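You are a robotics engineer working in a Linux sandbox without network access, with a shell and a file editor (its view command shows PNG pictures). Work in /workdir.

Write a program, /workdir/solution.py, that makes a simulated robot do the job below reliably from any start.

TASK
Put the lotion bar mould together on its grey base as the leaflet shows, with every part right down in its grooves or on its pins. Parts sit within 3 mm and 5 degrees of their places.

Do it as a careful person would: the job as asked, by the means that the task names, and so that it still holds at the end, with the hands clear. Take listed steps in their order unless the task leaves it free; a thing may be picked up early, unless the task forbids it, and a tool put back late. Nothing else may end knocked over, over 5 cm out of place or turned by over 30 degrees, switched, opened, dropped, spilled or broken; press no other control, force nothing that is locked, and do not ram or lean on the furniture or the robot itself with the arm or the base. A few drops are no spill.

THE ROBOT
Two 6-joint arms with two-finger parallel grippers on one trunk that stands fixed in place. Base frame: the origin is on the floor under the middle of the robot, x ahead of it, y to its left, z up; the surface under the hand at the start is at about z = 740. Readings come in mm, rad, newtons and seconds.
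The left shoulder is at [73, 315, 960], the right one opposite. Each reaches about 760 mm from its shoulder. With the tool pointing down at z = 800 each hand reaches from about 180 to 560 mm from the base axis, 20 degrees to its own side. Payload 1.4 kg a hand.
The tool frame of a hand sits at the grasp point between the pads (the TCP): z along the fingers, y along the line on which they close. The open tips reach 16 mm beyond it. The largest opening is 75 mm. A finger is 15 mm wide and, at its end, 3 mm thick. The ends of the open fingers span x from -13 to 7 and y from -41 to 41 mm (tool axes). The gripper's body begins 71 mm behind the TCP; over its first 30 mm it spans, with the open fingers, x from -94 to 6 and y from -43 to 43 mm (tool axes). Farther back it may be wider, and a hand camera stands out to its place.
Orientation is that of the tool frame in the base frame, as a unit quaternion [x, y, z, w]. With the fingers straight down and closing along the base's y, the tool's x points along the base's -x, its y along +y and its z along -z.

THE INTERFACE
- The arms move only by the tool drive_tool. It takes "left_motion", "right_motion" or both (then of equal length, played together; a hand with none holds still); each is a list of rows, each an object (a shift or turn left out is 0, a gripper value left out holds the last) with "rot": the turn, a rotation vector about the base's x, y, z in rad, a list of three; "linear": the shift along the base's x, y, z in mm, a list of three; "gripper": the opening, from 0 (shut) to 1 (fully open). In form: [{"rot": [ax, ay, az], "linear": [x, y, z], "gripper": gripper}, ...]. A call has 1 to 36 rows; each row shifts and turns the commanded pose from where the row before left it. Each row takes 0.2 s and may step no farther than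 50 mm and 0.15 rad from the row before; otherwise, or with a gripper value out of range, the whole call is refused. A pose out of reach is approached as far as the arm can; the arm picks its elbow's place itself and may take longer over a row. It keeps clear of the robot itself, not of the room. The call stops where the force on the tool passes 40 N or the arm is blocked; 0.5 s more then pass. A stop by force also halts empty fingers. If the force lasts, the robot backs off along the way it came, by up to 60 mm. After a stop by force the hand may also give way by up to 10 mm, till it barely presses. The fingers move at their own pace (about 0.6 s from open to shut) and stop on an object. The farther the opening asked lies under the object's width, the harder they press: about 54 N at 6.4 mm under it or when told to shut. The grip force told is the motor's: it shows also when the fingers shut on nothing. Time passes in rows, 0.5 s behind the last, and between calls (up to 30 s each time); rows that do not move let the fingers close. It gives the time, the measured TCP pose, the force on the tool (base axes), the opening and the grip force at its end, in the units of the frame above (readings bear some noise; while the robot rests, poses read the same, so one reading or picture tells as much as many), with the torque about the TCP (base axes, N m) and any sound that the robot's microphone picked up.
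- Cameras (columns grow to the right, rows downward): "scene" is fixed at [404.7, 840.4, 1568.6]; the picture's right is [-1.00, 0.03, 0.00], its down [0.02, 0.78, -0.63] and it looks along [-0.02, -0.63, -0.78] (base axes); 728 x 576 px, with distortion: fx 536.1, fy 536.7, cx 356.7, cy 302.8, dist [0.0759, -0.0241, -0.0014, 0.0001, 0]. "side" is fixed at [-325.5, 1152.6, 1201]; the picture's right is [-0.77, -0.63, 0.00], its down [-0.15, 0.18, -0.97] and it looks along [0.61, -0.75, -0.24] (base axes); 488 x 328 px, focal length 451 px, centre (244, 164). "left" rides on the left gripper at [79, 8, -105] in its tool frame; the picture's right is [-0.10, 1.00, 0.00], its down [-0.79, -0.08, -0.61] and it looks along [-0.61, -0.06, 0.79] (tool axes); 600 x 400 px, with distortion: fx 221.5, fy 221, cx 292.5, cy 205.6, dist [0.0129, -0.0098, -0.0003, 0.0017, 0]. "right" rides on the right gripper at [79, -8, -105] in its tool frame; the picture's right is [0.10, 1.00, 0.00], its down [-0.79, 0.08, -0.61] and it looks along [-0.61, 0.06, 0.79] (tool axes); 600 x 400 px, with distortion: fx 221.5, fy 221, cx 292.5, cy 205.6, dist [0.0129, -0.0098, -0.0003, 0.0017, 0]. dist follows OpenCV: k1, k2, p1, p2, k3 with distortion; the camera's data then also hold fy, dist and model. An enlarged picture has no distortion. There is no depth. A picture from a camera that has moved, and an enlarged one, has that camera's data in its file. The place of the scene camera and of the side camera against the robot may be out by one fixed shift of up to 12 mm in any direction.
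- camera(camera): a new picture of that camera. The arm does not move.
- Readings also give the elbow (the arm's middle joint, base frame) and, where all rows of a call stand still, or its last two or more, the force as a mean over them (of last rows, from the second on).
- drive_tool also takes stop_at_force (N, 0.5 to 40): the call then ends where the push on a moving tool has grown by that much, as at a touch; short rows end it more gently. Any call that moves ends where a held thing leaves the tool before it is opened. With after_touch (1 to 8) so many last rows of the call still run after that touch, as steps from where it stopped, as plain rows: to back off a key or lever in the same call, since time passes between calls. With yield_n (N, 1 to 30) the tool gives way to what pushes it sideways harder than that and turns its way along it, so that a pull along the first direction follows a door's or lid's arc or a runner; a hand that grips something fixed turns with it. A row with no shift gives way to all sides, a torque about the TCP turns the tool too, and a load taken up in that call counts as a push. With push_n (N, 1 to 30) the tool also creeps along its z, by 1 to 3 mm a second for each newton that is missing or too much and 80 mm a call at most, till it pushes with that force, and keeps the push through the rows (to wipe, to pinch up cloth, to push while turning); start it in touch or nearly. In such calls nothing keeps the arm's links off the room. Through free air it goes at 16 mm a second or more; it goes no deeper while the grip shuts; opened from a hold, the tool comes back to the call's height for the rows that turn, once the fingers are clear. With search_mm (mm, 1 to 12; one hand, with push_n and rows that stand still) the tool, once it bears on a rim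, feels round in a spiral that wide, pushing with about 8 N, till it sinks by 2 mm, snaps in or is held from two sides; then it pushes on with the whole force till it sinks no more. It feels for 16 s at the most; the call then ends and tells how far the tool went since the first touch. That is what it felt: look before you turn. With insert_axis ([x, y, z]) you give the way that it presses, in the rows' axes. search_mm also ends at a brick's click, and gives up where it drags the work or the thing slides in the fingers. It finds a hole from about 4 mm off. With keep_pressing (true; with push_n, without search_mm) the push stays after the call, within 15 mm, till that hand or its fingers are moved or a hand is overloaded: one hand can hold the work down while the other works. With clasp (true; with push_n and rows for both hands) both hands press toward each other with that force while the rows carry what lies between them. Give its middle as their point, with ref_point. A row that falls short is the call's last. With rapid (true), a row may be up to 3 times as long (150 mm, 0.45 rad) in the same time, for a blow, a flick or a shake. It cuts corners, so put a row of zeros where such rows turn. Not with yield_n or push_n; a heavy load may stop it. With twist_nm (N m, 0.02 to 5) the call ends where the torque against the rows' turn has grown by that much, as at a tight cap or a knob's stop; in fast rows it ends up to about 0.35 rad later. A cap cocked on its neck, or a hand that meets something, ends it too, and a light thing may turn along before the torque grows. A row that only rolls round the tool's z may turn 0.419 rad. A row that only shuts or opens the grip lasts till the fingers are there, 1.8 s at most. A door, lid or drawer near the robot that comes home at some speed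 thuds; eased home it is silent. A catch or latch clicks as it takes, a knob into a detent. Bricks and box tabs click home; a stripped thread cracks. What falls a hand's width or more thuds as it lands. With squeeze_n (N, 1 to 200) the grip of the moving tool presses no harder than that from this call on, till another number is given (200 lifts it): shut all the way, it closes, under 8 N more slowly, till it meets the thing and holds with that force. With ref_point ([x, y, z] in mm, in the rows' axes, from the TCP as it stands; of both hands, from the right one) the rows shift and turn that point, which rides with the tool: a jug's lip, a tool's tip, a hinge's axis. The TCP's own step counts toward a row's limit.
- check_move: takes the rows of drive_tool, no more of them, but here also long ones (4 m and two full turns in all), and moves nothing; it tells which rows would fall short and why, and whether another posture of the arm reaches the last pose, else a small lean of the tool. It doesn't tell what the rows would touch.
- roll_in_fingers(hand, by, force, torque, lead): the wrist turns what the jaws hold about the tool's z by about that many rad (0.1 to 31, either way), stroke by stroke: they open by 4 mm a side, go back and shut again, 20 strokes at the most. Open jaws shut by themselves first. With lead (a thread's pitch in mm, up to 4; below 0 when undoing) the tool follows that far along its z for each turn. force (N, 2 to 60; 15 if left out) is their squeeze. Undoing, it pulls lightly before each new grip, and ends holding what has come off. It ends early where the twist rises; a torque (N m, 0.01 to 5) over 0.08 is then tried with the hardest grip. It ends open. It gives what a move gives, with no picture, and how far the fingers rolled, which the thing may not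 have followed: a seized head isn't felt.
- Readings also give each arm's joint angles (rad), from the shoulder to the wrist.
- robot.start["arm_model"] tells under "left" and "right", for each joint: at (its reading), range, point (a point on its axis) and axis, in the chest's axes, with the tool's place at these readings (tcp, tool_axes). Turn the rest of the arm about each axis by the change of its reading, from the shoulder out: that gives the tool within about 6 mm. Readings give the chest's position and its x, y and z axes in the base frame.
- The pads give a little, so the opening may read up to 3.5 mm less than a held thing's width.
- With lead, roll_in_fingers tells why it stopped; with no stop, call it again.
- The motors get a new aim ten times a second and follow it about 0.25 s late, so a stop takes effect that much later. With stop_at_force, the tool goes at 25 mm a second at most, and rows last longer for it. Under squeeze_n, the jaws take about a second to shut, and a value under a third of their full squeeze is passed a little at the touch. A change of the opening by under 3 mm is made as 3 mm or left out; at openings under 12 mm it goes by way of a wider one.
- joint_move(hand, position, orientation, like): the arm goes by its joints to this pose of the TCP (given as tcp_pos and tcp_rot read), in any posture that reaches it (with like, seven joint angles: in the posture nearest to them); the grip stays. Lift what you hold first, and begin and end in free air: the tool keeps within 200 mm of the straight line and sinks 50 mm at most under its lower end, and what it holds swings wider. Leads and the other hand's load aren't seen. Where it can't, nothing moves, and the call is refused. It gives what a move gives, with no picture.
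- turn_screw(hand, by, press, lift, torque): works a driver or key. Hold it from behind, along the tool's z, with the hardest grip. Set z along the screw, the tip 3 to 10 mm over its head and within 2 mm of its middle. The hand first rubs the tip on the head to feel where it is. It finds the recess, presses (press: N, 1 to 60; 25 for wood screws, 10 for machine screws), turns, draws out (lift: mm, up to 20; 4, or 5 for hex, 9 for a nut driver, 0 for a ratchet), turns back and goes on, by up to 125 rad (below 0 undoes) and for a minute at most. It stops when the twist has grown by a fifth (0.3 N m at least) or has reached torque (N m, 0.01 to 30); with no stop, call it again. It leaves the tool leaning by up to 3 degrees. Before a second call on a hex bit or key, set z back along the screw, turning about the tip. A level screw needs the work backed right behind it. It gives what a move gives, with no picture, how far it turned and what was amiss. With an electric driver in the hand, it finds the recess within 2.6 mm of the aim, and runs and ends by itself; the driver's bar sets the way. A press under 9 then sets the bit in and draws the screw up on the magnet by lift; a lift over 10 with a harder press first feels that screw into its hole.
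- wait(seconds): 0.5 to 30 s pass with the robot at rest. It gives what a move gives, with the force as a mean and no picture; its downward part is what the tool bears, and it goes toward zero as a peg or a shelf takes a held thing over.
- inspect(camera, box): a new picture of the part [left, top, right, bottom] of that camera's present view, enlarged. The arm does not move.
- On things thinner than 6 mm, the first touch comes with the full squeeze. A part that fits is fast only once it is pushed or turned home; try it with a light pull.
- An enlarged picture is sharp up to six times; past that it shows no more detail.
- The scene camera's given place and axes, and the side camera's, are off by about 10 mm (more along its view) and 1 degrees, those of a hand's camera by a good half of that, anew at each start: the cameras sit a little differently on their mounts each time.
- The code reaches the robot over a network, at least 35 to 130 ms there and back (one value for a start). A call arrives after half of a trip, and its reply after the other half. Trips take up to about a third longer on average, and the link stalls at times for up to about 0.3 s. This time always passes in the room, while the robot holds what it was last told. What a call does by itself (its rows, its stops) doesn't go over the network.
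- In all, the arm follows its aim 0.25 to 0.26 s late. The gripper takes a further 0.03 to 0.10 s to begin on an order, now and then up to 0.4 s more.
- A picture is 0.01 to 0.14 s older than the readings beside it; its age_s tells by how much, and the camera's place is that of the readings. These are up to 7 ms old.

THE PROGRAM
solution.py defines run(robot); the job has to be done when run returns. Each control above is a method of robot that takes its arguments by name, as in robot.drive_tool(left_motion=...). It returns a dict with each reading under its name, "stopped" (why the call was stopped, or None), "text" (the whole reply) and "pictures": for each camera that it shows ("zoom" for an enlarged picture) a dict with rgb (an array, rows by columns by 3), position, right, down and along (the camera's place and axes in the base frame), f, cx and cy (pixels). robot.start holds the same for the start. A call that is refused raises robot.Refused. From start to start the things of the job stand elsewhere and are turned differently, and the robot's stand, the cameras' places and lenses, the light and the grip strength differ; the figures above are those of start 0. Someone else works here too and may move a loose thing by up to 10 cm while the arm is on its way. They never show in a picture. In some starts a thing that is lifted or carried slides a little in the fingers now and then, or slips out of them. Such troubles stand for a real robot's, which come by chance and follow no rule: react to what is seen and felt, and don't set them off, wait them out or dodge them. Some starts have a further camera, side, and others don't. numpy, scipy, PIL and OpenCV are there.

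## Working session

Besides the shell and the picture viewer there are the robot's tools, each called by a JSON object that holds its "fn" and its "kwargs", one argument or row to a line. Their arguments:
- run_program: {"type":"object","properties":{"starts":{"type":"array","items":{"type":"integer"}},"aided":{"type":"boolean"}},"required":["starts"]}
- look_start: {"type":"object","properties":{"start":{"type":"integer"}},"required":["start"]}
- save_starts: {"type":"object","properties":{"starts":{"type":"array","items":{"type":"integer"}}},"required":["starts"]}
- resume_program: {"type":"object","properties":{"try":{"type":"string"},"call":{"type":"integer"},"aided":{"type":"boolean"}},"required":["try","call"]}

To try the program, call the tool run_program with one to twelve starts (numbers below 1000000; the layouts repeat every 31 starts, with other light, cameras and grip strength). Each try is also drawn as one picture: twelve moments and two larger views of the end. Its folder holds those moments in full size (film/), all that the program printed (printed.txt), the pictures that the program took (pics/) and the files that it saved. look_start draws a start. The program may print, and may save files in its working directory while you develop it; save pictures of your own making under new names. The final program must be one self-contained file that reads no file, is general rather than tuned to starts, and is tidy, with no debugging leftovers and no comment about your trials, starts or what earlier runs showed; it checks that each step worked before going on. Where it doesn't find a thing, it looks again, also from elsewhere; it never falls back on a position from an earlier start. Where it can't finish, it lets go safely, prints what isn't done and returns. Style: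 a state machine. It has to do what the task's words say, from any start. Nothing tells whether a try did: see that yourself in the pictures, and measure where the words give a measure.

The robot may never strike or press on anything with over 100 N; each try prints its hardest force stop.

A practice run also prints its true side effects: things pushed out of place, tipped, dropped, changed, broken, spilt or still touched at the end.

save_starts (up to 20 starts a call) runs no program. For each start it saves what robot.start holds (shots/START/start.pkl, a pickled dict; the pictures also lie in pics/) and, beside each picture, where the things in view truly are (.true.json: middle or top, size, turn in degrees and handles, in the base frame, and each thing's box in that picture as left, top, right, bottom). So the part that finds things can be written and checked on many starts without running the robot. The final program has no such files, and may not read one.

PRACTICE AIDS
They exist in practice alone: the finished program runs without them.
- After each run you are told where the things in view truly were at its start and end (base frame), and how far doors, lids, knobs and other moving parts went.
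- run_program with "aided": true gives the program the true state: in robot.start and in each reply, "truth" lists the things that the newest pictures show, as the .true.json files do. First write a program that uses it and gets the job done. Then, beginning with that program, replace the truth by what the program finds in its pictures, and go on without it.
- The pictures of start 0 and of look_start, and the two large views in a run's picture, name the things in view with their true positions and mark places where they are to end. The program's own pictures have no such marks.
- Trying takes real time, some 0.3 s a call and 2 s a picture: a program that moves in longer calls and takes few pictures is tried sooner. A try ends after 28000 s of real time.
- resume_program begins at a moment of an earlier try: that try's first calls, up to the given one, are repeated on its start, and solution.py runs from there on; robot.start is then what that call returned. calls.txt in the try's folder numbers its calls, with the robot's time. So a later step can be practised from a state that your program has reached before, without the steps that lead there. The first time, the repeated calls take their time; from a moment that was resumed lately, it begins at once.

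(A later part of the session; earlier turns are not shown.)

View /workdir/pics/m0.png

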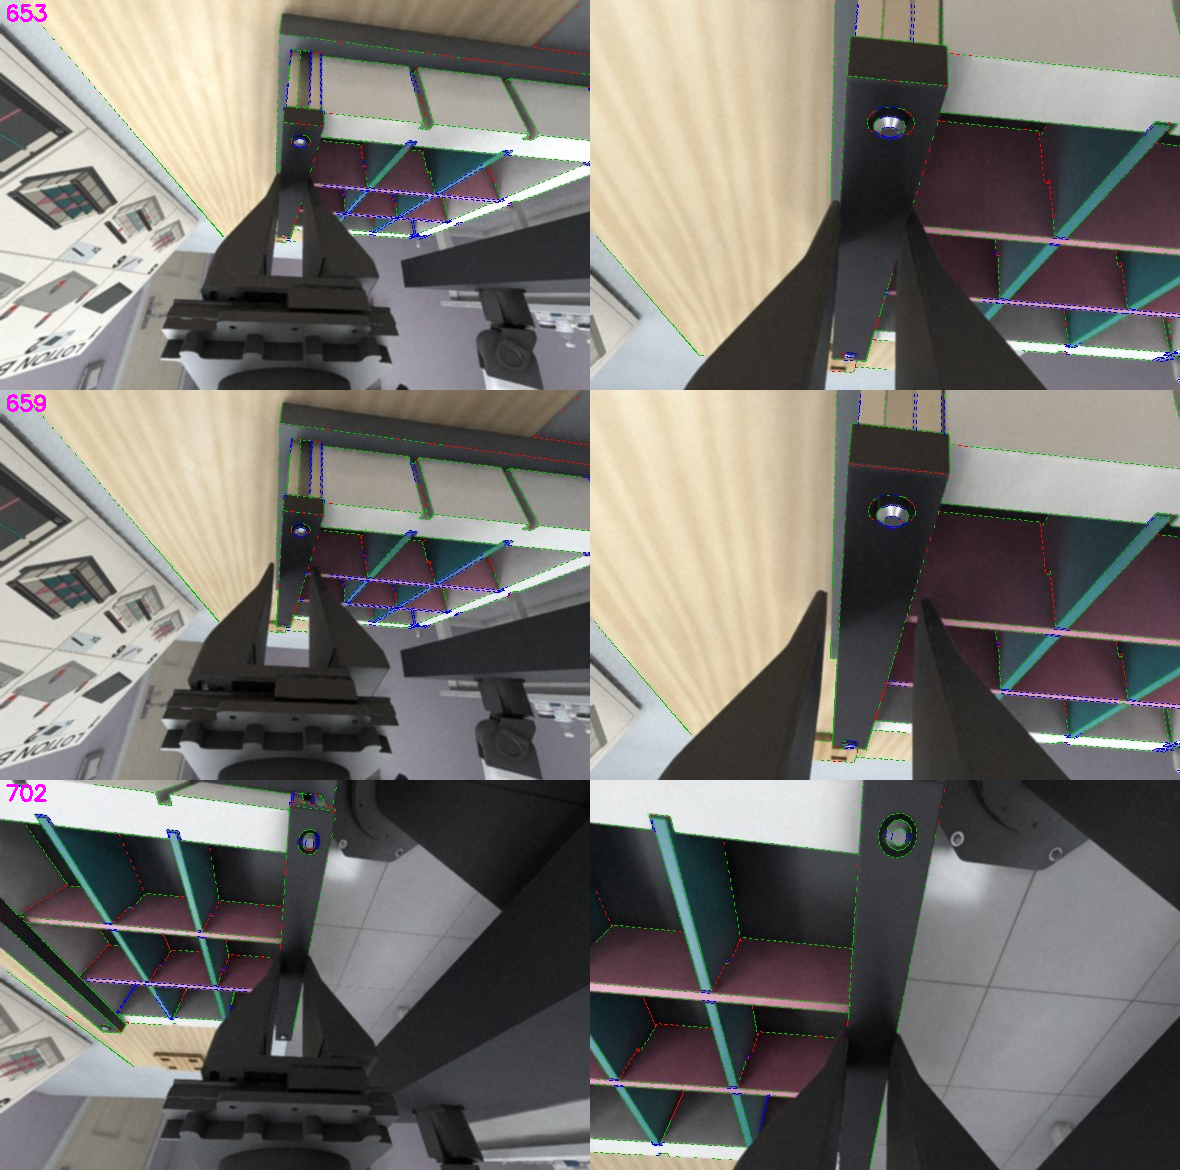

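```bash
cd /workdir; ls; wc -l src/*.py; cat dev/cfg.json; cat src/a_geometry.py
```

```text
dev
pics
runs
shots
solution.py
src
start0
summ.py
  230 src/a_geometry.py
   62 src/b_kin.py
  179 src/c_vision.py
  227 src/d_filter.py
  166 src/e_arm.py
  199 src/f_scene.py
  119 src/g_plan.py
  299 src/h_skills.py
  120 src/i_machine.py
 1601 total
{"resume":"/workdir/runs/018_start4/ck/0610_choose.pkl","raw":1,"hook":"/workdir/dev/hook2.py"}
"""Puts the lotion bar mould together: posts, walls, teal dividers, pink dividers, lock bars.

The hand cameras do all the sensing. Edge models of the kit are fitted to their pictures,
and one Kalman filter holds the poses of all parts along with the errors of both arms.
A state machine (class Assembly, at the end) plans, picks, fits and checks part after part.
Lengths are in mm; angles are in rad, or in degrees where a name or a docstring says so.
"""
import itertools
from collections import namedtuple

import cv2
import numpy as np
from scipy.spatial import cKDTree

DEG = np.pi / 180


class Trouble(Exception):
    """A step did not work; the state machine decides what to do about it."""


# ------------------------------------------------------------------ rigid motions (4 x 4)

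def pose(position=(0, 0, 0), turn=(0, 0, 0)):
    result = np.eye(4)
    result[:3, :3] = cv2.Rodrigues(np.array(turn, float))[0]
    result[:3, 3] = position
    return result


def shift(x=0.0, y=0.0, z=0.0):
    return pose((x, y, z))


def turned(x=0.0, y=0.0, z=0.0):
    """A turn by a rotation vector given in degrees."""
    return pose(turn=(x * DEG, y * DEG, z * DEG))


def inverse(motion):
    result = np.eye(4)
    result[:3, :3] = motion[:3, :3].T
    result[:3, 3] = -motion[:3, 3] @ motion[:3, :3]
    return result


def apply(motion, points):
    return np.asarray(points, float) @ motion[:3, :3].T + motion[:3, 3]


def turn_of(motion):
    return cv2.Rodrigues(np.ascontiguousarray(motion[:3, :3]))[0].ravel()


def angle_of(motion):
    return np.linalg.norm(turn_of(motion))


def heading_of(motion):
    """The direction of the x axis seen from above, in degrees."""
    return np.arctan2(motion[1, 0], motion[0, 0]) / DEG


def blend(first, second, share):
    step = inverse(first) @ second
    return first @ pose(step[:3, 3] * share, turn_of(step) * share)


def skew(v):
    return np.array([[0, -v[2], v[1]], [v[2], 0, -v[0]], [-v[1], v[0], 0]])


def adjoint(motion):
    """Carries a twist (shift, turn) from a frame's own axes into those of its surroundings."""
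    result = np.zeros((6, 6))
    result[:3, :3] = result[3:, 3:] = motion[:3, :3]
    result[:3, 3:] = skew(motion[:3, 3]) @ motion[:3, :3]
    return result


def angle_about(axis, first, second):
    return np.arctan2(axis @ skew(first) @ second, first @ second - (first @ axis) * (second @ axis))


def spread(mm, degrees):
    """Standard deviations of a twist; each argument is one number or three."""
    return np.r_[np.broadcast_to(mm, 3), np.broadcast_to(degrees, 3) * DEG]


# ------------------------------------------------------------------ the kit
# A part's frame lies in the middle of its underside, with x along it and z up.

BOARD_HEIGHT = 9.0
BASE_HALF, BASE_TOP = 102.0, 20.0
SOCKET_AT, SOCKET_HALF, SOCKET_FLOOR = 87.0, 8.6, 8.0
POST_HALF, POST_TOP, PIN_TOP = 7.9, 54.0, 67.0
WALL_HALF, WALL_HEIGHT, GROOVE_AT = 7.9, 42.0, 27.0
RIM = BASE_TOP + WALL_HEIGHT
BEVEL = 0.22  # rounded edges show this far inside the faces


def box(x, y, z):
    """Lower and upper corner from three ranges; a single number r stands for (-r, r)."""
    return np.array([sorted(r) if np.ndim(r) else (-r, r) for r in (x, y, z)], float).T


def prism_edges(outline, low, high):
    edges = []
    for a, b in zip(outline, np.roll(outline, -1, 0)):
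        edges += [[(*a, high), (*b, high)], [(*a, low), (*a, high)], [(*a, low), (*b, low)]]
    return edges


def box_edges(corners):
    (x0, y0, z0), (x1, y1, z1) = corners
    return prism_edges([(x0, y0), (x1, y0), (x1, y1), (x0, y1)], z0, z1)


def ring_edges(x, radius, z):
    points = [(x + radius * np.cos(a), radius * np.sin(a), z) for a in np.linspace(0, 2 * np.pi, 13)]
    return [[a, b] for a, b in zip(points, points[1:])]


def mirrored(quarter):
    """A whole outline from its part in the first quadrant."""
    quarter = np.array(quarter, float)
    return np.r_[quarter, (quarter * (-1, 1))[::-1], -quarter, (quarter * (1, -1))[::-1]]


class Shape:
    """Edges to look for in pictures, and boxes that fill the solid."""

    def __init__(self, name, edges, boxes, headings=(0, 180)):
        self.name = name
        self.edges = np.array(edges, float).reshape(-1, 2, 3)
        self.boxes = np.array(boxes, float).reshape(-1, 2, 3)
        self.symmetries = [turned(z=heading) for heading in headings]
        points = np.r_[self.edges, self.boxes].reshape(-1, 3)
        self.low, self.high = points.min(0), points.max(0)
        self.middle = (self.low + self.high) / 2
        self.corners = np.array(list(itertools.product(*zip(self.low, self.high))))


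SIGNS = list(itertools.product((-1, 1), repeat=2))
QUARTER_TURNS = (0, 90, 180, 270)


def base_shape():
    inner, outer = SOCKET_AT - SOCKET_HALF, SOCKET_AT + SOCKET_HALF
    height = (BEVEL, BASE_TOP - BEVEL)
    edges = box_edges(box(BASE_HALF, BASE_HALF, height))
    for sx, sy in SIGNS:
        edges += box_edges(box((sx * inner, sx * outer), (sy * inner, sy * outer), (SOCKET_FLOOR, height[1])))
    boxes = [box(BASE_HALF, BASE_HALF, (0, SOCKET_FLOOR)), box(inner, BASE_HALF, height),
             box(BASE_HALF, inner, height)]
    for s in (-1, 1):
        lip = (s * outer, s * BASE_HALF)
        boxes += [box(lip, BASE_HALF, height), box(BASE_HALF, lip, height)]
    return Shape("base", edges, boxes, QUARTER_TURNS)


def post_shape():
    half, core, height = POST_HALF, 3.07, (BEVEL, POST_TOP - BEVEL)
    corner = [(core, core, 0), (half, core, 0), (half, half, 0), (core, half, 0), (core, core, 0)]
    outline = [point[:2] for quarter in QUARTER_TURNS for point in apply(turned(z=quarter), corner)]
    edges = prism_edges(outline, *height) + ring_edges(0, 1.75, PIN_TOP) + ring_edges(0, 3.1, PIN_TOP - 1.4)
    boxes = [box(core, core, height), box(2.2, 2.2, (BEVEL, PIN_TOP - 1.4))]
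    boxes += [box((sx * core, sx * half), (sy * core, sy * half), height) for sx, sy in SIGNS]
    return Shape("corner post", edges, boxes, QUARTER_TURNS)


def wall_shape():
    tip, end, tongue, web, height = 82.25, 78.35, 2.27, 4.37, (BEVEL, WALL_HEIGHT - BEVEL)
    near, far = GROOVE_AT - 2.65, GROOVE_AT + 2.65
    outline = mirrored([(tip, tongue), (end, tongue), (end, WALL_HALF), (far, WALL_HALF), (far, web),
                        (near, web), (near, WALL_HALF)])
    boxes = [box(tip, tongue, height), box(end, web, height), box(near, WALL_HALF, height),
             box((far, end), WALL_HALF, height), box((-far, -end), WALL_HALF, height)]
    return Shape("wall", prism_edges(outline, *height), boxes)


def divider_shape(name, slots_up):
    end, half, near, far = 81.85, 1.8, GROOVE_AT - 2.7, GROOVE_AT + 2.7
    back, slot, lip = (BEVEL, 20.45, WALL_HEIGHT - BEVEL) if slots_up else (WALL_HEIGHT - BEVEL, 21.55, BEVEL)
    side = [(end, back), (end, lip), (far, lip), (far, slot), (near, slot), (near, lip)]
    outline = side + [(-x, z) for x, z in side[::-1]]
    edges = np.array(prism_edges(outline, -half, half))[:, :, [0, 2, 1]]
    boxes = [box(end, half, (back, slot))]
    boxes += [box(x, half, (back, lip)) for x in (near, (far, end), (-far, -end))]
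    return Shape(name, edges, boxes)


def bar_shape():
    solid = box(97.9, 8.87, (BEVEL, 10 - BEVEL))
    edges = box_edges(solid) + ring_edges(SOCKET_AT, 4.6, 10 - BEVEL) + ring_edges(-SOCKET_AT, 4.6, 10 - BEVEL)
    return Shape("lock bar", edges, [solid])


BASE, POST, WALL, BAR = base_shape(), post_shape(), wall_shape(), bar_shape()
TEAL, PINK = divider_shape("teal divider", True), divider_shape("pink divider", False)

# Where the board's holders take the parts; the board's frame lies under the base's middle.
STOWED = ([(POST, shift(x, y)) for y in (344, 392) for x in (-28, 28)]
          + [(WALL, shift(y=147 + 49 * i)) for i in range(4)]
          + [(shape, shift(y=-147 - 48 * i)) for i, shape in enumerate((TEAL, PINK, TEAL, PINK))]
          + [(BAR, shift(0, y, 8.4)) for y in (-341, -391)])


def board_shape():
    solids = [box((-159.7, 129.3), 419.3, (-BOARD_HEIGHT, 0)), box(45.7, (326.3, 409.6), (0, 8.75))]
    for shape, place in STOWED:
        y = place[1, 3]
        if shape in (TEAL, PINK):
            solids += [box((sx * 50.8, sx * 68.8), (y + sy * 2.5, y + sy * 9.8), (0, 11.75)) for sx, sy in SIGNS]
        elif shape is BAR:
            solids += [box((s * 55.3, s * 64.5), (y - 12.7, y + 12.7), (0, 8.4)) for s in (-1, 1)]
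    return Shape("board", [edge for solid in solids for edge in box_edges(solid)], solids, (0,))


BOARD = board_shape()

# The leaflet's steps: the shape of the part, and its seats in the base's frame.
ACROSS = turned(z=90)
STEPS = [
    (POST, [shift(sx * SOCKET_AT, sy * SOCKET_AT, SOCKET_FLOOR) for sx, sy in SIGNS]),
    (WALL, [turned(z=side) @ shift(0, SOCKET_AT, BASE_TOP) for side in QUARTER_TURNS]),
    (TEAL, [shift(s * GROOVE_AT, 0, BASE_TOP) @ ACROSS for s in (1, -1)]),
    (PINK, [shift(0, s * GROOVE_AT, BASE_TOP) for s in (1, -1)]),
    (BAR, [shift(s * SOCKET_AT, 0, RIM) @ ACROSS for s in (1, -1)]),
]
```

```bash
cd /workdir; cat src/h_skills.py src/i_machine.py
```

```text
# ------------------------------------------------------------------ moving about and looking

CRUISE_HEIGHT = 100.0


def gap_between(first, second, points):
    return np.linalg.norm(apply(first, points) - apply(second, points), axis=-1).max()


def corners_of(body):
    return apply(body.pose(), body.shape.corners)


class Mover:
    """Takes the hands from place to place, over the kit and out of each other's way."""

    def __init__(self, scene, arms):
        self.scene, self.arms = scene, arms
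        self.out = set()

    def floor(self):
        return self.scene.board.pose()[2, 3] + CRUISE_HEIGHT

    def travel(self, goals, opening=None):
        """Bring each arm named to its goal, or straight over it; any other one retires."""
        for arm in self.out - set(goals):
            self.retire(arm)
        self.out |= set(goals)
        drive({arm: arm.rows_along(arm.high_path(goal, self.floor()), opening) for arm, goal in goals.items()})

    def retire(self, arm):
        aside = tool_at_tip(shift(270, 470 * arm.side, self.floor() + 90), 0)
        drive({arm: arm.rows_along(arm.high_path(aside, self.floor()))})
        self.out.discard(arm)

    def servo(self, arm, target, tolerance, focus, tries=3):
        """Move and look until the tool is at a target that is worked out anew after each look."""
        for _ in range(tries):
            arm.glide(target())
            self.scene.look(arm, focus())
            if gap_between(arm.pose(), target(), [(-20, 0, FINGERTIP), (20, 0, FINGERTIP)]) < tolerance:
                return

    def viewpoints(self, spot):
        """Arms and poses from which a hand camera has a good view of a spot on the board."""
        spot = apply(self.scene.board.pose(), (*spot, 20))
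        for aside, distance, slant in ((0, 280, 35), (-35, 290, 40), (35, 290, 40), (0, 330, 30), (0, 340, 48)):
            for arm in sorted(self.arms, key=lambda arm: -arm.side * spot[1]):
                away = spot - arm.kinematics.points[0]
                heading = turned(z=np.arctan2(away[1], away[0]) / DEG + aside)
                camera = spot - apply(heading @ turned(y=-slant), (0, 0, -distance))
                tool = shift(*camera) @ heading @ turned(y=230 - slant) @ shift(*-arm.mount[:3, 3])
                if strain(arm, [tool]) < 25 and self.scene.clearance(apply(tool, gripper_points(arm, 75))) > 14:
                    yield arm, tool
                    break


# ------------------------------------------------------------------ taking and leaving a part

def take(mover, transfer):
    """Grasp the part and draw it straight up."""
    scene, arm, part = mover.scene, transfer.arm, transfer.part
    shape = part.shape
    part.rebase(part.parent, transfer.relabel)

    def above(height):
        return lambda: shift(z=height) @ part.pose() @ transfer.grasp

    def focus():
        return corners_of(part)

    mover.travel({arm: above(0)()}, transfer.opening)
    for height, tolerance in ((None, None), (shape.high[2] - GRIP_HEIGHT[shape] + 9, 2.6), (0, 2.0)):
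        if height is None:
            part.loosen(0.7, 0.7)
            scene.look(arm, focus())
        else:
            mover.servo(arm, above(height), tolerance, focus)
        if part.refuted():
            part.lost = True
            raise Trouble(f"a {shape.name} is not where it was")
    arm.grip(0)
    if abs(arm.width + 1 - thickness(shape)) > 2.8:
        raise Trouble(f"the fingers did not close on the {shape.name}")
    part.rebase(arm)
    part.loosen((0.5, 1.5, 0.5), (2, 1, 2))
    arm.held = part
    twist = turn_of(inverse(part.local) @ inverse(transfer.grasp))
    scene.belief.observe(part.columns[[1, 3, 5]], (apply(inverse(part.local), (1.8, 0, FINGERTIP))[1], twist[0], twist[2]),
                         (0.3 + 0.01 * GRIP_HEIGHT[shape], 0.6 * DEG, 0.6 * DEG))
    scene.look(arm, focus())
    arm.glide(shift(z=16) @ arm.pose(), pace=4, free=False)


def leave(mover, arm):
    """Let the arm relax, open the fingers a little and draw them up."""
    scene, part = mover.scene, arm.held
    arm.glide(arm.pose(), free=False)
    scene.jostle()
    scene.look(arm, corners_of(part))
    part.rebase(scene.base)
    arm.held = None
    arm.grip(max(thickness(part.shape) + 8, 13))
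    part.loosen(0.5, 1.0)
    scene.jostle()
    scene.look(arm, corners_of(part))
    arm.glide(shift(z=part.shape.high[2] - GRIP_HEIGHT[part.shape] + 12) @ arm.pose())
    part.loosen(0.5, 1.0)
    scene.look(arm, corners_of(part))


# ------------------------------------------------------------------ fitting a part

class Fitter:
    """Brings the held part to a goal in the base's frame, looking after every move."""

    TRIES = 10

    def __init__(self, mover, arm, goal):
        self.mover, self.scene, self.arm, self.goal = mover, mover.scene, arm, goal
        self.part = arm.held

    def place(self):
        """Where the part is, in the frame of its goal."""
        return inverse(self.scene.base.pose() @ self.goal) @ self.part.pose()

    def tool_for(self, place):
        return self.scene.base.pose() @ self.goal @ place @ inverse(self.part.local)

    def look(self):
        """Look at the part in the fingers, and follow it if it has slid there."""
        scene, part = self.scene, self.part
        part.loosen((0.06, 0.03, 0.06), (0.05, 0.1, 0.05))
        scene.look(self.arm, corners_of(part))
        held, place, match = scene.belief.save(), part.local, part.match
        part.loosen((4, 0.2, 4), (0.4, 5, 0.4))
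        if not (scene.fit(self.arm) and part.match > match + 0.08 and gap_between(place, part.local, part.shape.corners) > 1.5):
            scene.belief.restore(held)
            part.match = match
        if part.refuted():
            raise Trouble(f"the {part.shape.name} is no longer in the fingers as it was")

    def move(self, *places, pace=2.5, free=False):
        self.arm.glide(*map(self.tool_for, places), pace=pace, free=free)
        if not free:
            self.scene.jostle()
        self.look()

    def arrive(self):
        self.mover.travel({self.arm: self.tool_for(np.eye(4))})
        self.look()

    def hover(self, place, tolerance=1.0):
        """Come to rest at a pose in free air; place is a function that gives it."""
        for _ in range(4):
            self.move(place(), pace=6, free=True)
            if gap_between(self.place(), place(), self.part.shape.corners) < tolerance:
                return

    def set_down(self):
        self.arrive()
        self.hover(lambda: shift(z=8), 2.5)
        self.move(shift(z=-2))

    def height(self, end):
        """How high an end (-1 or 1) of the part's underside is over its goal."""
        return apply(self.place(), (end * self.part.shape.high[0], 0, 0))[2]

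    def push_home(self):
        """Press down; where the part hangs, ease it up and swirl it round under a light push."""
        hung = 0
        for _ in range(self.TRIES + 4):
            before = self.place()[2, 3]
            if hung:
                angles = 2.4 * hung + np.arange(9) * np.pi / 3
                radii = min(2.5 + hung, 6) * np.array([0.5, 1, 1, 1, 1, 1, 1, 0.7, 0])
                heights = before + np.array([2, -1, -2, -2.5, -3, -3.5, -4, -4.5, -5])
                self.move(*map(shift, radii * np.cos(angles), radii * np.sin(angles), heights), pace=4)
            else:
                self.move(shift(z=-3), pace=3.5)
            if max(self.height(-1), self.height(1)) < min(1.4 + 0.4 * hung, 2.5):
                return
            hung = 0 if hung and self.place()[2, 3] < before - 2 else hung + 1
        raise Trouble(f"the {self.part.shape.name} does not go right down")

    def fit_post(self):
        """Dip one corner into the socket, slide it to the socket's corner, and stand the post up."""
        depth, corner = BASE_TOP - SOCKET_FLOOR, POST_HALF

        def tilted(aside, height, tilt=4.0):
            return shift(-corner + aside, -corner + aside, depth + height) @ turned(tilt, -tilt) @ shift(corner, corner)

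        self.arrive()
        self.move(tilted(1.0, 14), pace=10, free=True)
        for _ in range(self.TRIES):
            self.hover(lambda: tilted(1.0, 4), 1.8)
            self.move(tilted(1.0, -3), tilted(-2.5, -4), tilted(-1.5, -7, 1.0), pace=1.5)
            if self.place()[2, 3] < depth - 2.5:
                return self.push_home()
            self.move(shift(z=5) @ self.place())
        raise Trouble("the post does not find its socket")

    def fit_between(self, supports):
        """Enter the end nearer to the camera into its support, then the other end, and push home."""
        shape = self.part.shape
        entry = {WALL: WALL_HEIGHT, BAR: PIN_TOP - POST_TOP}.get(shape, WALL_HEIGHT)
        back_off, first_pitch = (0.0, 3.0) if shape is BAR else (1.5, 5.0)

        def mouth(end):
            nominal = apply(self.goal, (end * SOCKET_AT, 0, entry))
            support = min(supports, key=lambda body: np.linalg.norm(body.seat[:2, 3] - nominal[:2]))
            return apply(inverse(self.goal) @ support.local @ inverse(support.seat), nominal)

        def entering(along, near, far):
            """The part with its ends so high over their mouths, and shifted along from the near one."""
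            start, span = mouth(-1), mouth(1) - mouth(-1)
            return (shift(start[0] + along, start[1], entry + near) @ turned(z=np.arctan2(span[1], span[0]) / DEG)
                    @ turned(y=(near - far) / (2 * SOCKET_AT) / DEG) @ shift(SOCKET_AT))

        rise = 2 * SOCKET_AT * first_pitch * DEG
        self.arrive()
        for _ in range(self.TRIES):
            self.hover(lambda: entering(back_off, 3.5, 3.5 + rise), 2.2)
            self.move(entering(back_off, -6, rise - 6))
            if self.height(-1) < entry - 2.5:
                break
            self.move(shift(z=4) @ self.place())
        else:
            raise Trouble(f"the near end of the {shape.name} does not go in")
        for _ in range(self.TRIES):
            self.move(entering(-0.7 * back_off, -7, 3.5))
            self.move(entering(-0.7 * back_off, -7, -6))
            if self.height(1) < entry - 2.5:
                return self.push_home()
        raise Trouble(f"the far end of the {shape.name} does not go in")


# ------------------------------------------------------------------ sliding the base

def slide_base(mover, contacts, way_in, goal):
    """Set both shut hands against the base and slide it along the board's x to a goal.

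    contacts holds each tool's pose in the base's frame; way_in is the last shift towards it.
    """
    scene, arms, base = mover.scene, mover.arms, mover.scene.base
    sense = np.sign(goal[0, 3] - base.local[0, 3])

    def move(place, rows):
        drive({arm: arm.rows_along([arm.solve(blend(arm.pose(), place @ contacts[arm], share)) for share in eased(rows)])
               for arm in arms})

    def look():
        for arm in arms:
            scene.look(arm)

    def hands():
        return sum(tip_of(arm.pose()) for arm in arms) / 2

    mover.travel({arm: base.pose() @ shift(*-way_in) @ contacts[arm] for arm in arms}, 0)
    look()
    for height, rows in ((12, 8), (0, 4)):
        move(base.pose() @ shift(*-way_in + (0, 0, height)), rows)
        look()
    unloaded = [arm.shortfall.copy() for arm in arms]
    move(base.pose(), 5)
    look()
    for arm in arms:
        touching = tip_of(inverse(base.pose()) @ arm.pose()) - tip_of(contacts[arm])
        contacts[arm] = shift(5 * sense, touching[1], touching[2]) @ contacts[arm]
    for _ in range(10):
        left = (goal[0, 3] - base.local[0, 3]) * sense
        if left < 6:
            break
        before = hands()
        move(scene.board.pose() @ blend(base.local, goal, min(1.0, 30 / left)), 7)
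        base.local = scene.on_board(shift(*(hands() - before)[:2]) @ base.pose())
        base.loosen((4, 3, 0.2), (0.2, 0.3, 1.5))
        look()
    for arm, shortfall in zip(arms, unloaded):
        arm.shortfall, contacts[arm] = shortfall, inverse(base.pose()) @ arm.pose()
    move(base.pose() @ shift(*-way_in - (3 * sense, 0, 0)), 5)
    base.loosen((2, 2, 0.2), (0.2, 0.3, 1))
    look()


def draw_base(mover, distance):
    """Hook a fingertip into each near socket and draw the base towards the robot."""
    contacts = {arm: tool_at_tip(shift(-SOCKET_AT, arm.side * SOCKET_AT, BASE_TOP - 9) @ turned(z=-90 * arm.side), 25)
                for arm in mover.arms}
    slide_base(mover, contacts, np.array([0, 0, -16.0]), shift(-distance))


def return_base(mover):
    """Push the base back to its place by its near side."""
    contacts = {arm: shift(-BASE_HALF - 3, arm.side * 85, 8) @ turned(y=-25) @ tool_at_tip(turned(z=-90 * arm.side), 18)
                for arm in mover.arms}
    slide_base(mover, contacts, np.array([12.0, 0, 0]), np.eye(4))


# ------------------------------------------------------------------ the job

class Assembly:
    """The state machine. Each state is a method that returns the name of the next one."""

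    TABLE_HEIGHT = 740.0

    def __init__(self, robot):
        belief = Belief()
        self.arms = [Arm(belief, robot, name) for name in ("left", "right")]
        self.scene = Scene(belief)
        self.scene.board.local = shift(z=self.TABLE_HEIGHT + BOARD_HEIGHT)
        self.mover, self.planner = Mover(self.scene, self.arms), Planner(self.scene, self.arms)
        self.plan = None
        self.state = "find_kit"

    def step(self):
        self.state = getattr(self, self.state)()

    def seated(self, shape):
        return [part for part in self.scene.parts if part.shape is shape and part.seat is not None]

    def open_seats(self):
        """The shape and the free seats of the first step that is not complete."""
        for shape, seats in STEPS:
            free = [seat for seat in seats
                    if not any(np.allclose(seat[:3, 3], part.seat[:3, 3], atol=1) for part in self.seated(shape))]
            if free:
                return shape, free
        return None, []

    def find_kit(self):
        scene, (left, right) = self.scene, self.arms
        for arm in self.arms:
            scene.calibrate(arm)
        self.mover.travel({arm: tool_at_tip(shift(330, 170 * arm.side, self.TABLE_HEIGHT + 205), 0) for arm in self.arms})
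        if not (scene.find_kit(left, self.TABLE_HEIGHT) or scene.find_kit(right, self.TABLE_HEIGHT)):
            raise Trouble("the kit is not in sight")
        for arm in self.arms:
            scene.look(arm)
        return "survey"

    def survey(self):
        scene = self.scene
        for spot in ((0, -260), (0, 200), (0, 340)):
            arm, tool = next(self.mover.viewpoints(spot))
            self.mover.travel({arm: tool}, FULL_OPENING)
            scene.look(arm)
            for part in scene.parts:
                if part.refuted() and abs(part.local[1, 3] - spot[1]) < 150:
                    part.lost = True
        return "search"

    def search(self):
        scene = self.scene
        spots = [(0, 300), (60, 200), (60, 440), (-70, 440), (-70, 200)]
        for views in itertools.zip_longest(*[[(spot, *view) for view in self.mover.viewpoints(spot)] for spot in spots]):
            for spot, arm, tool in filter(None, views):
                lost = [part for part in scene.parts if part.lost]
                if not lost:
                    return "draw"
                self.mover.travel({arm: tool}, FULL_OPENING)
                scene.look(arm)
                for part in lost:
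                    if not scene.find(part, arm, [turned(z=a) for a in range(0, 180, 5)], np.array(spot), 150):
                        break
        raise Trouble("a part is missing")

    def draw(self):
        draw_base(self.mover, min(125, self.scene.board.pose()[0, 3] - 390))
        return "choose"

    def choose(self):
        shape, seats = self.open_seats()
        if shape is None:
            return "push_back"
        if self.plan and not self.plan.final:
            seats = [self.plan.seat]
        self.plan = self.planner.choose([part for part in self.scene.parts if part.shape is shape and part.seat is None], seats)
        return "pick"

    def pick(self):
        take(self.mover, self.plan.transfer)
        return "fit"

    def fit(self):
        transfer = self.plan.transfer
        shape = transfer.part.shape
        fitter = Fitter(self.mover, transfer.arm, transfer.goal)
        if not self.plan.final:
            fitter.set_down()
        elif shape is POST:
            fitter.fit_post()
        else:
            fitter.fit_between(self.seated(POST if shape in (WALL, BAR) else WALL))
        return "release"

    def release(self):
        transfer = self.plan.transfer
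        leave(self.mover, transfer.arm)
        if self.plan.final:
            transfer.part.seat = transfer.goal
        return "choose"

    def push_back(self):
        return_base(self.mover)
        return "finish"

    def finish(self):
        for arm in self.arms:
            self.mover.retire(arm)
        return None


def run(robot):
    assembly = Assembly(robot)
    while assembly.state:
        assembly.step()
```

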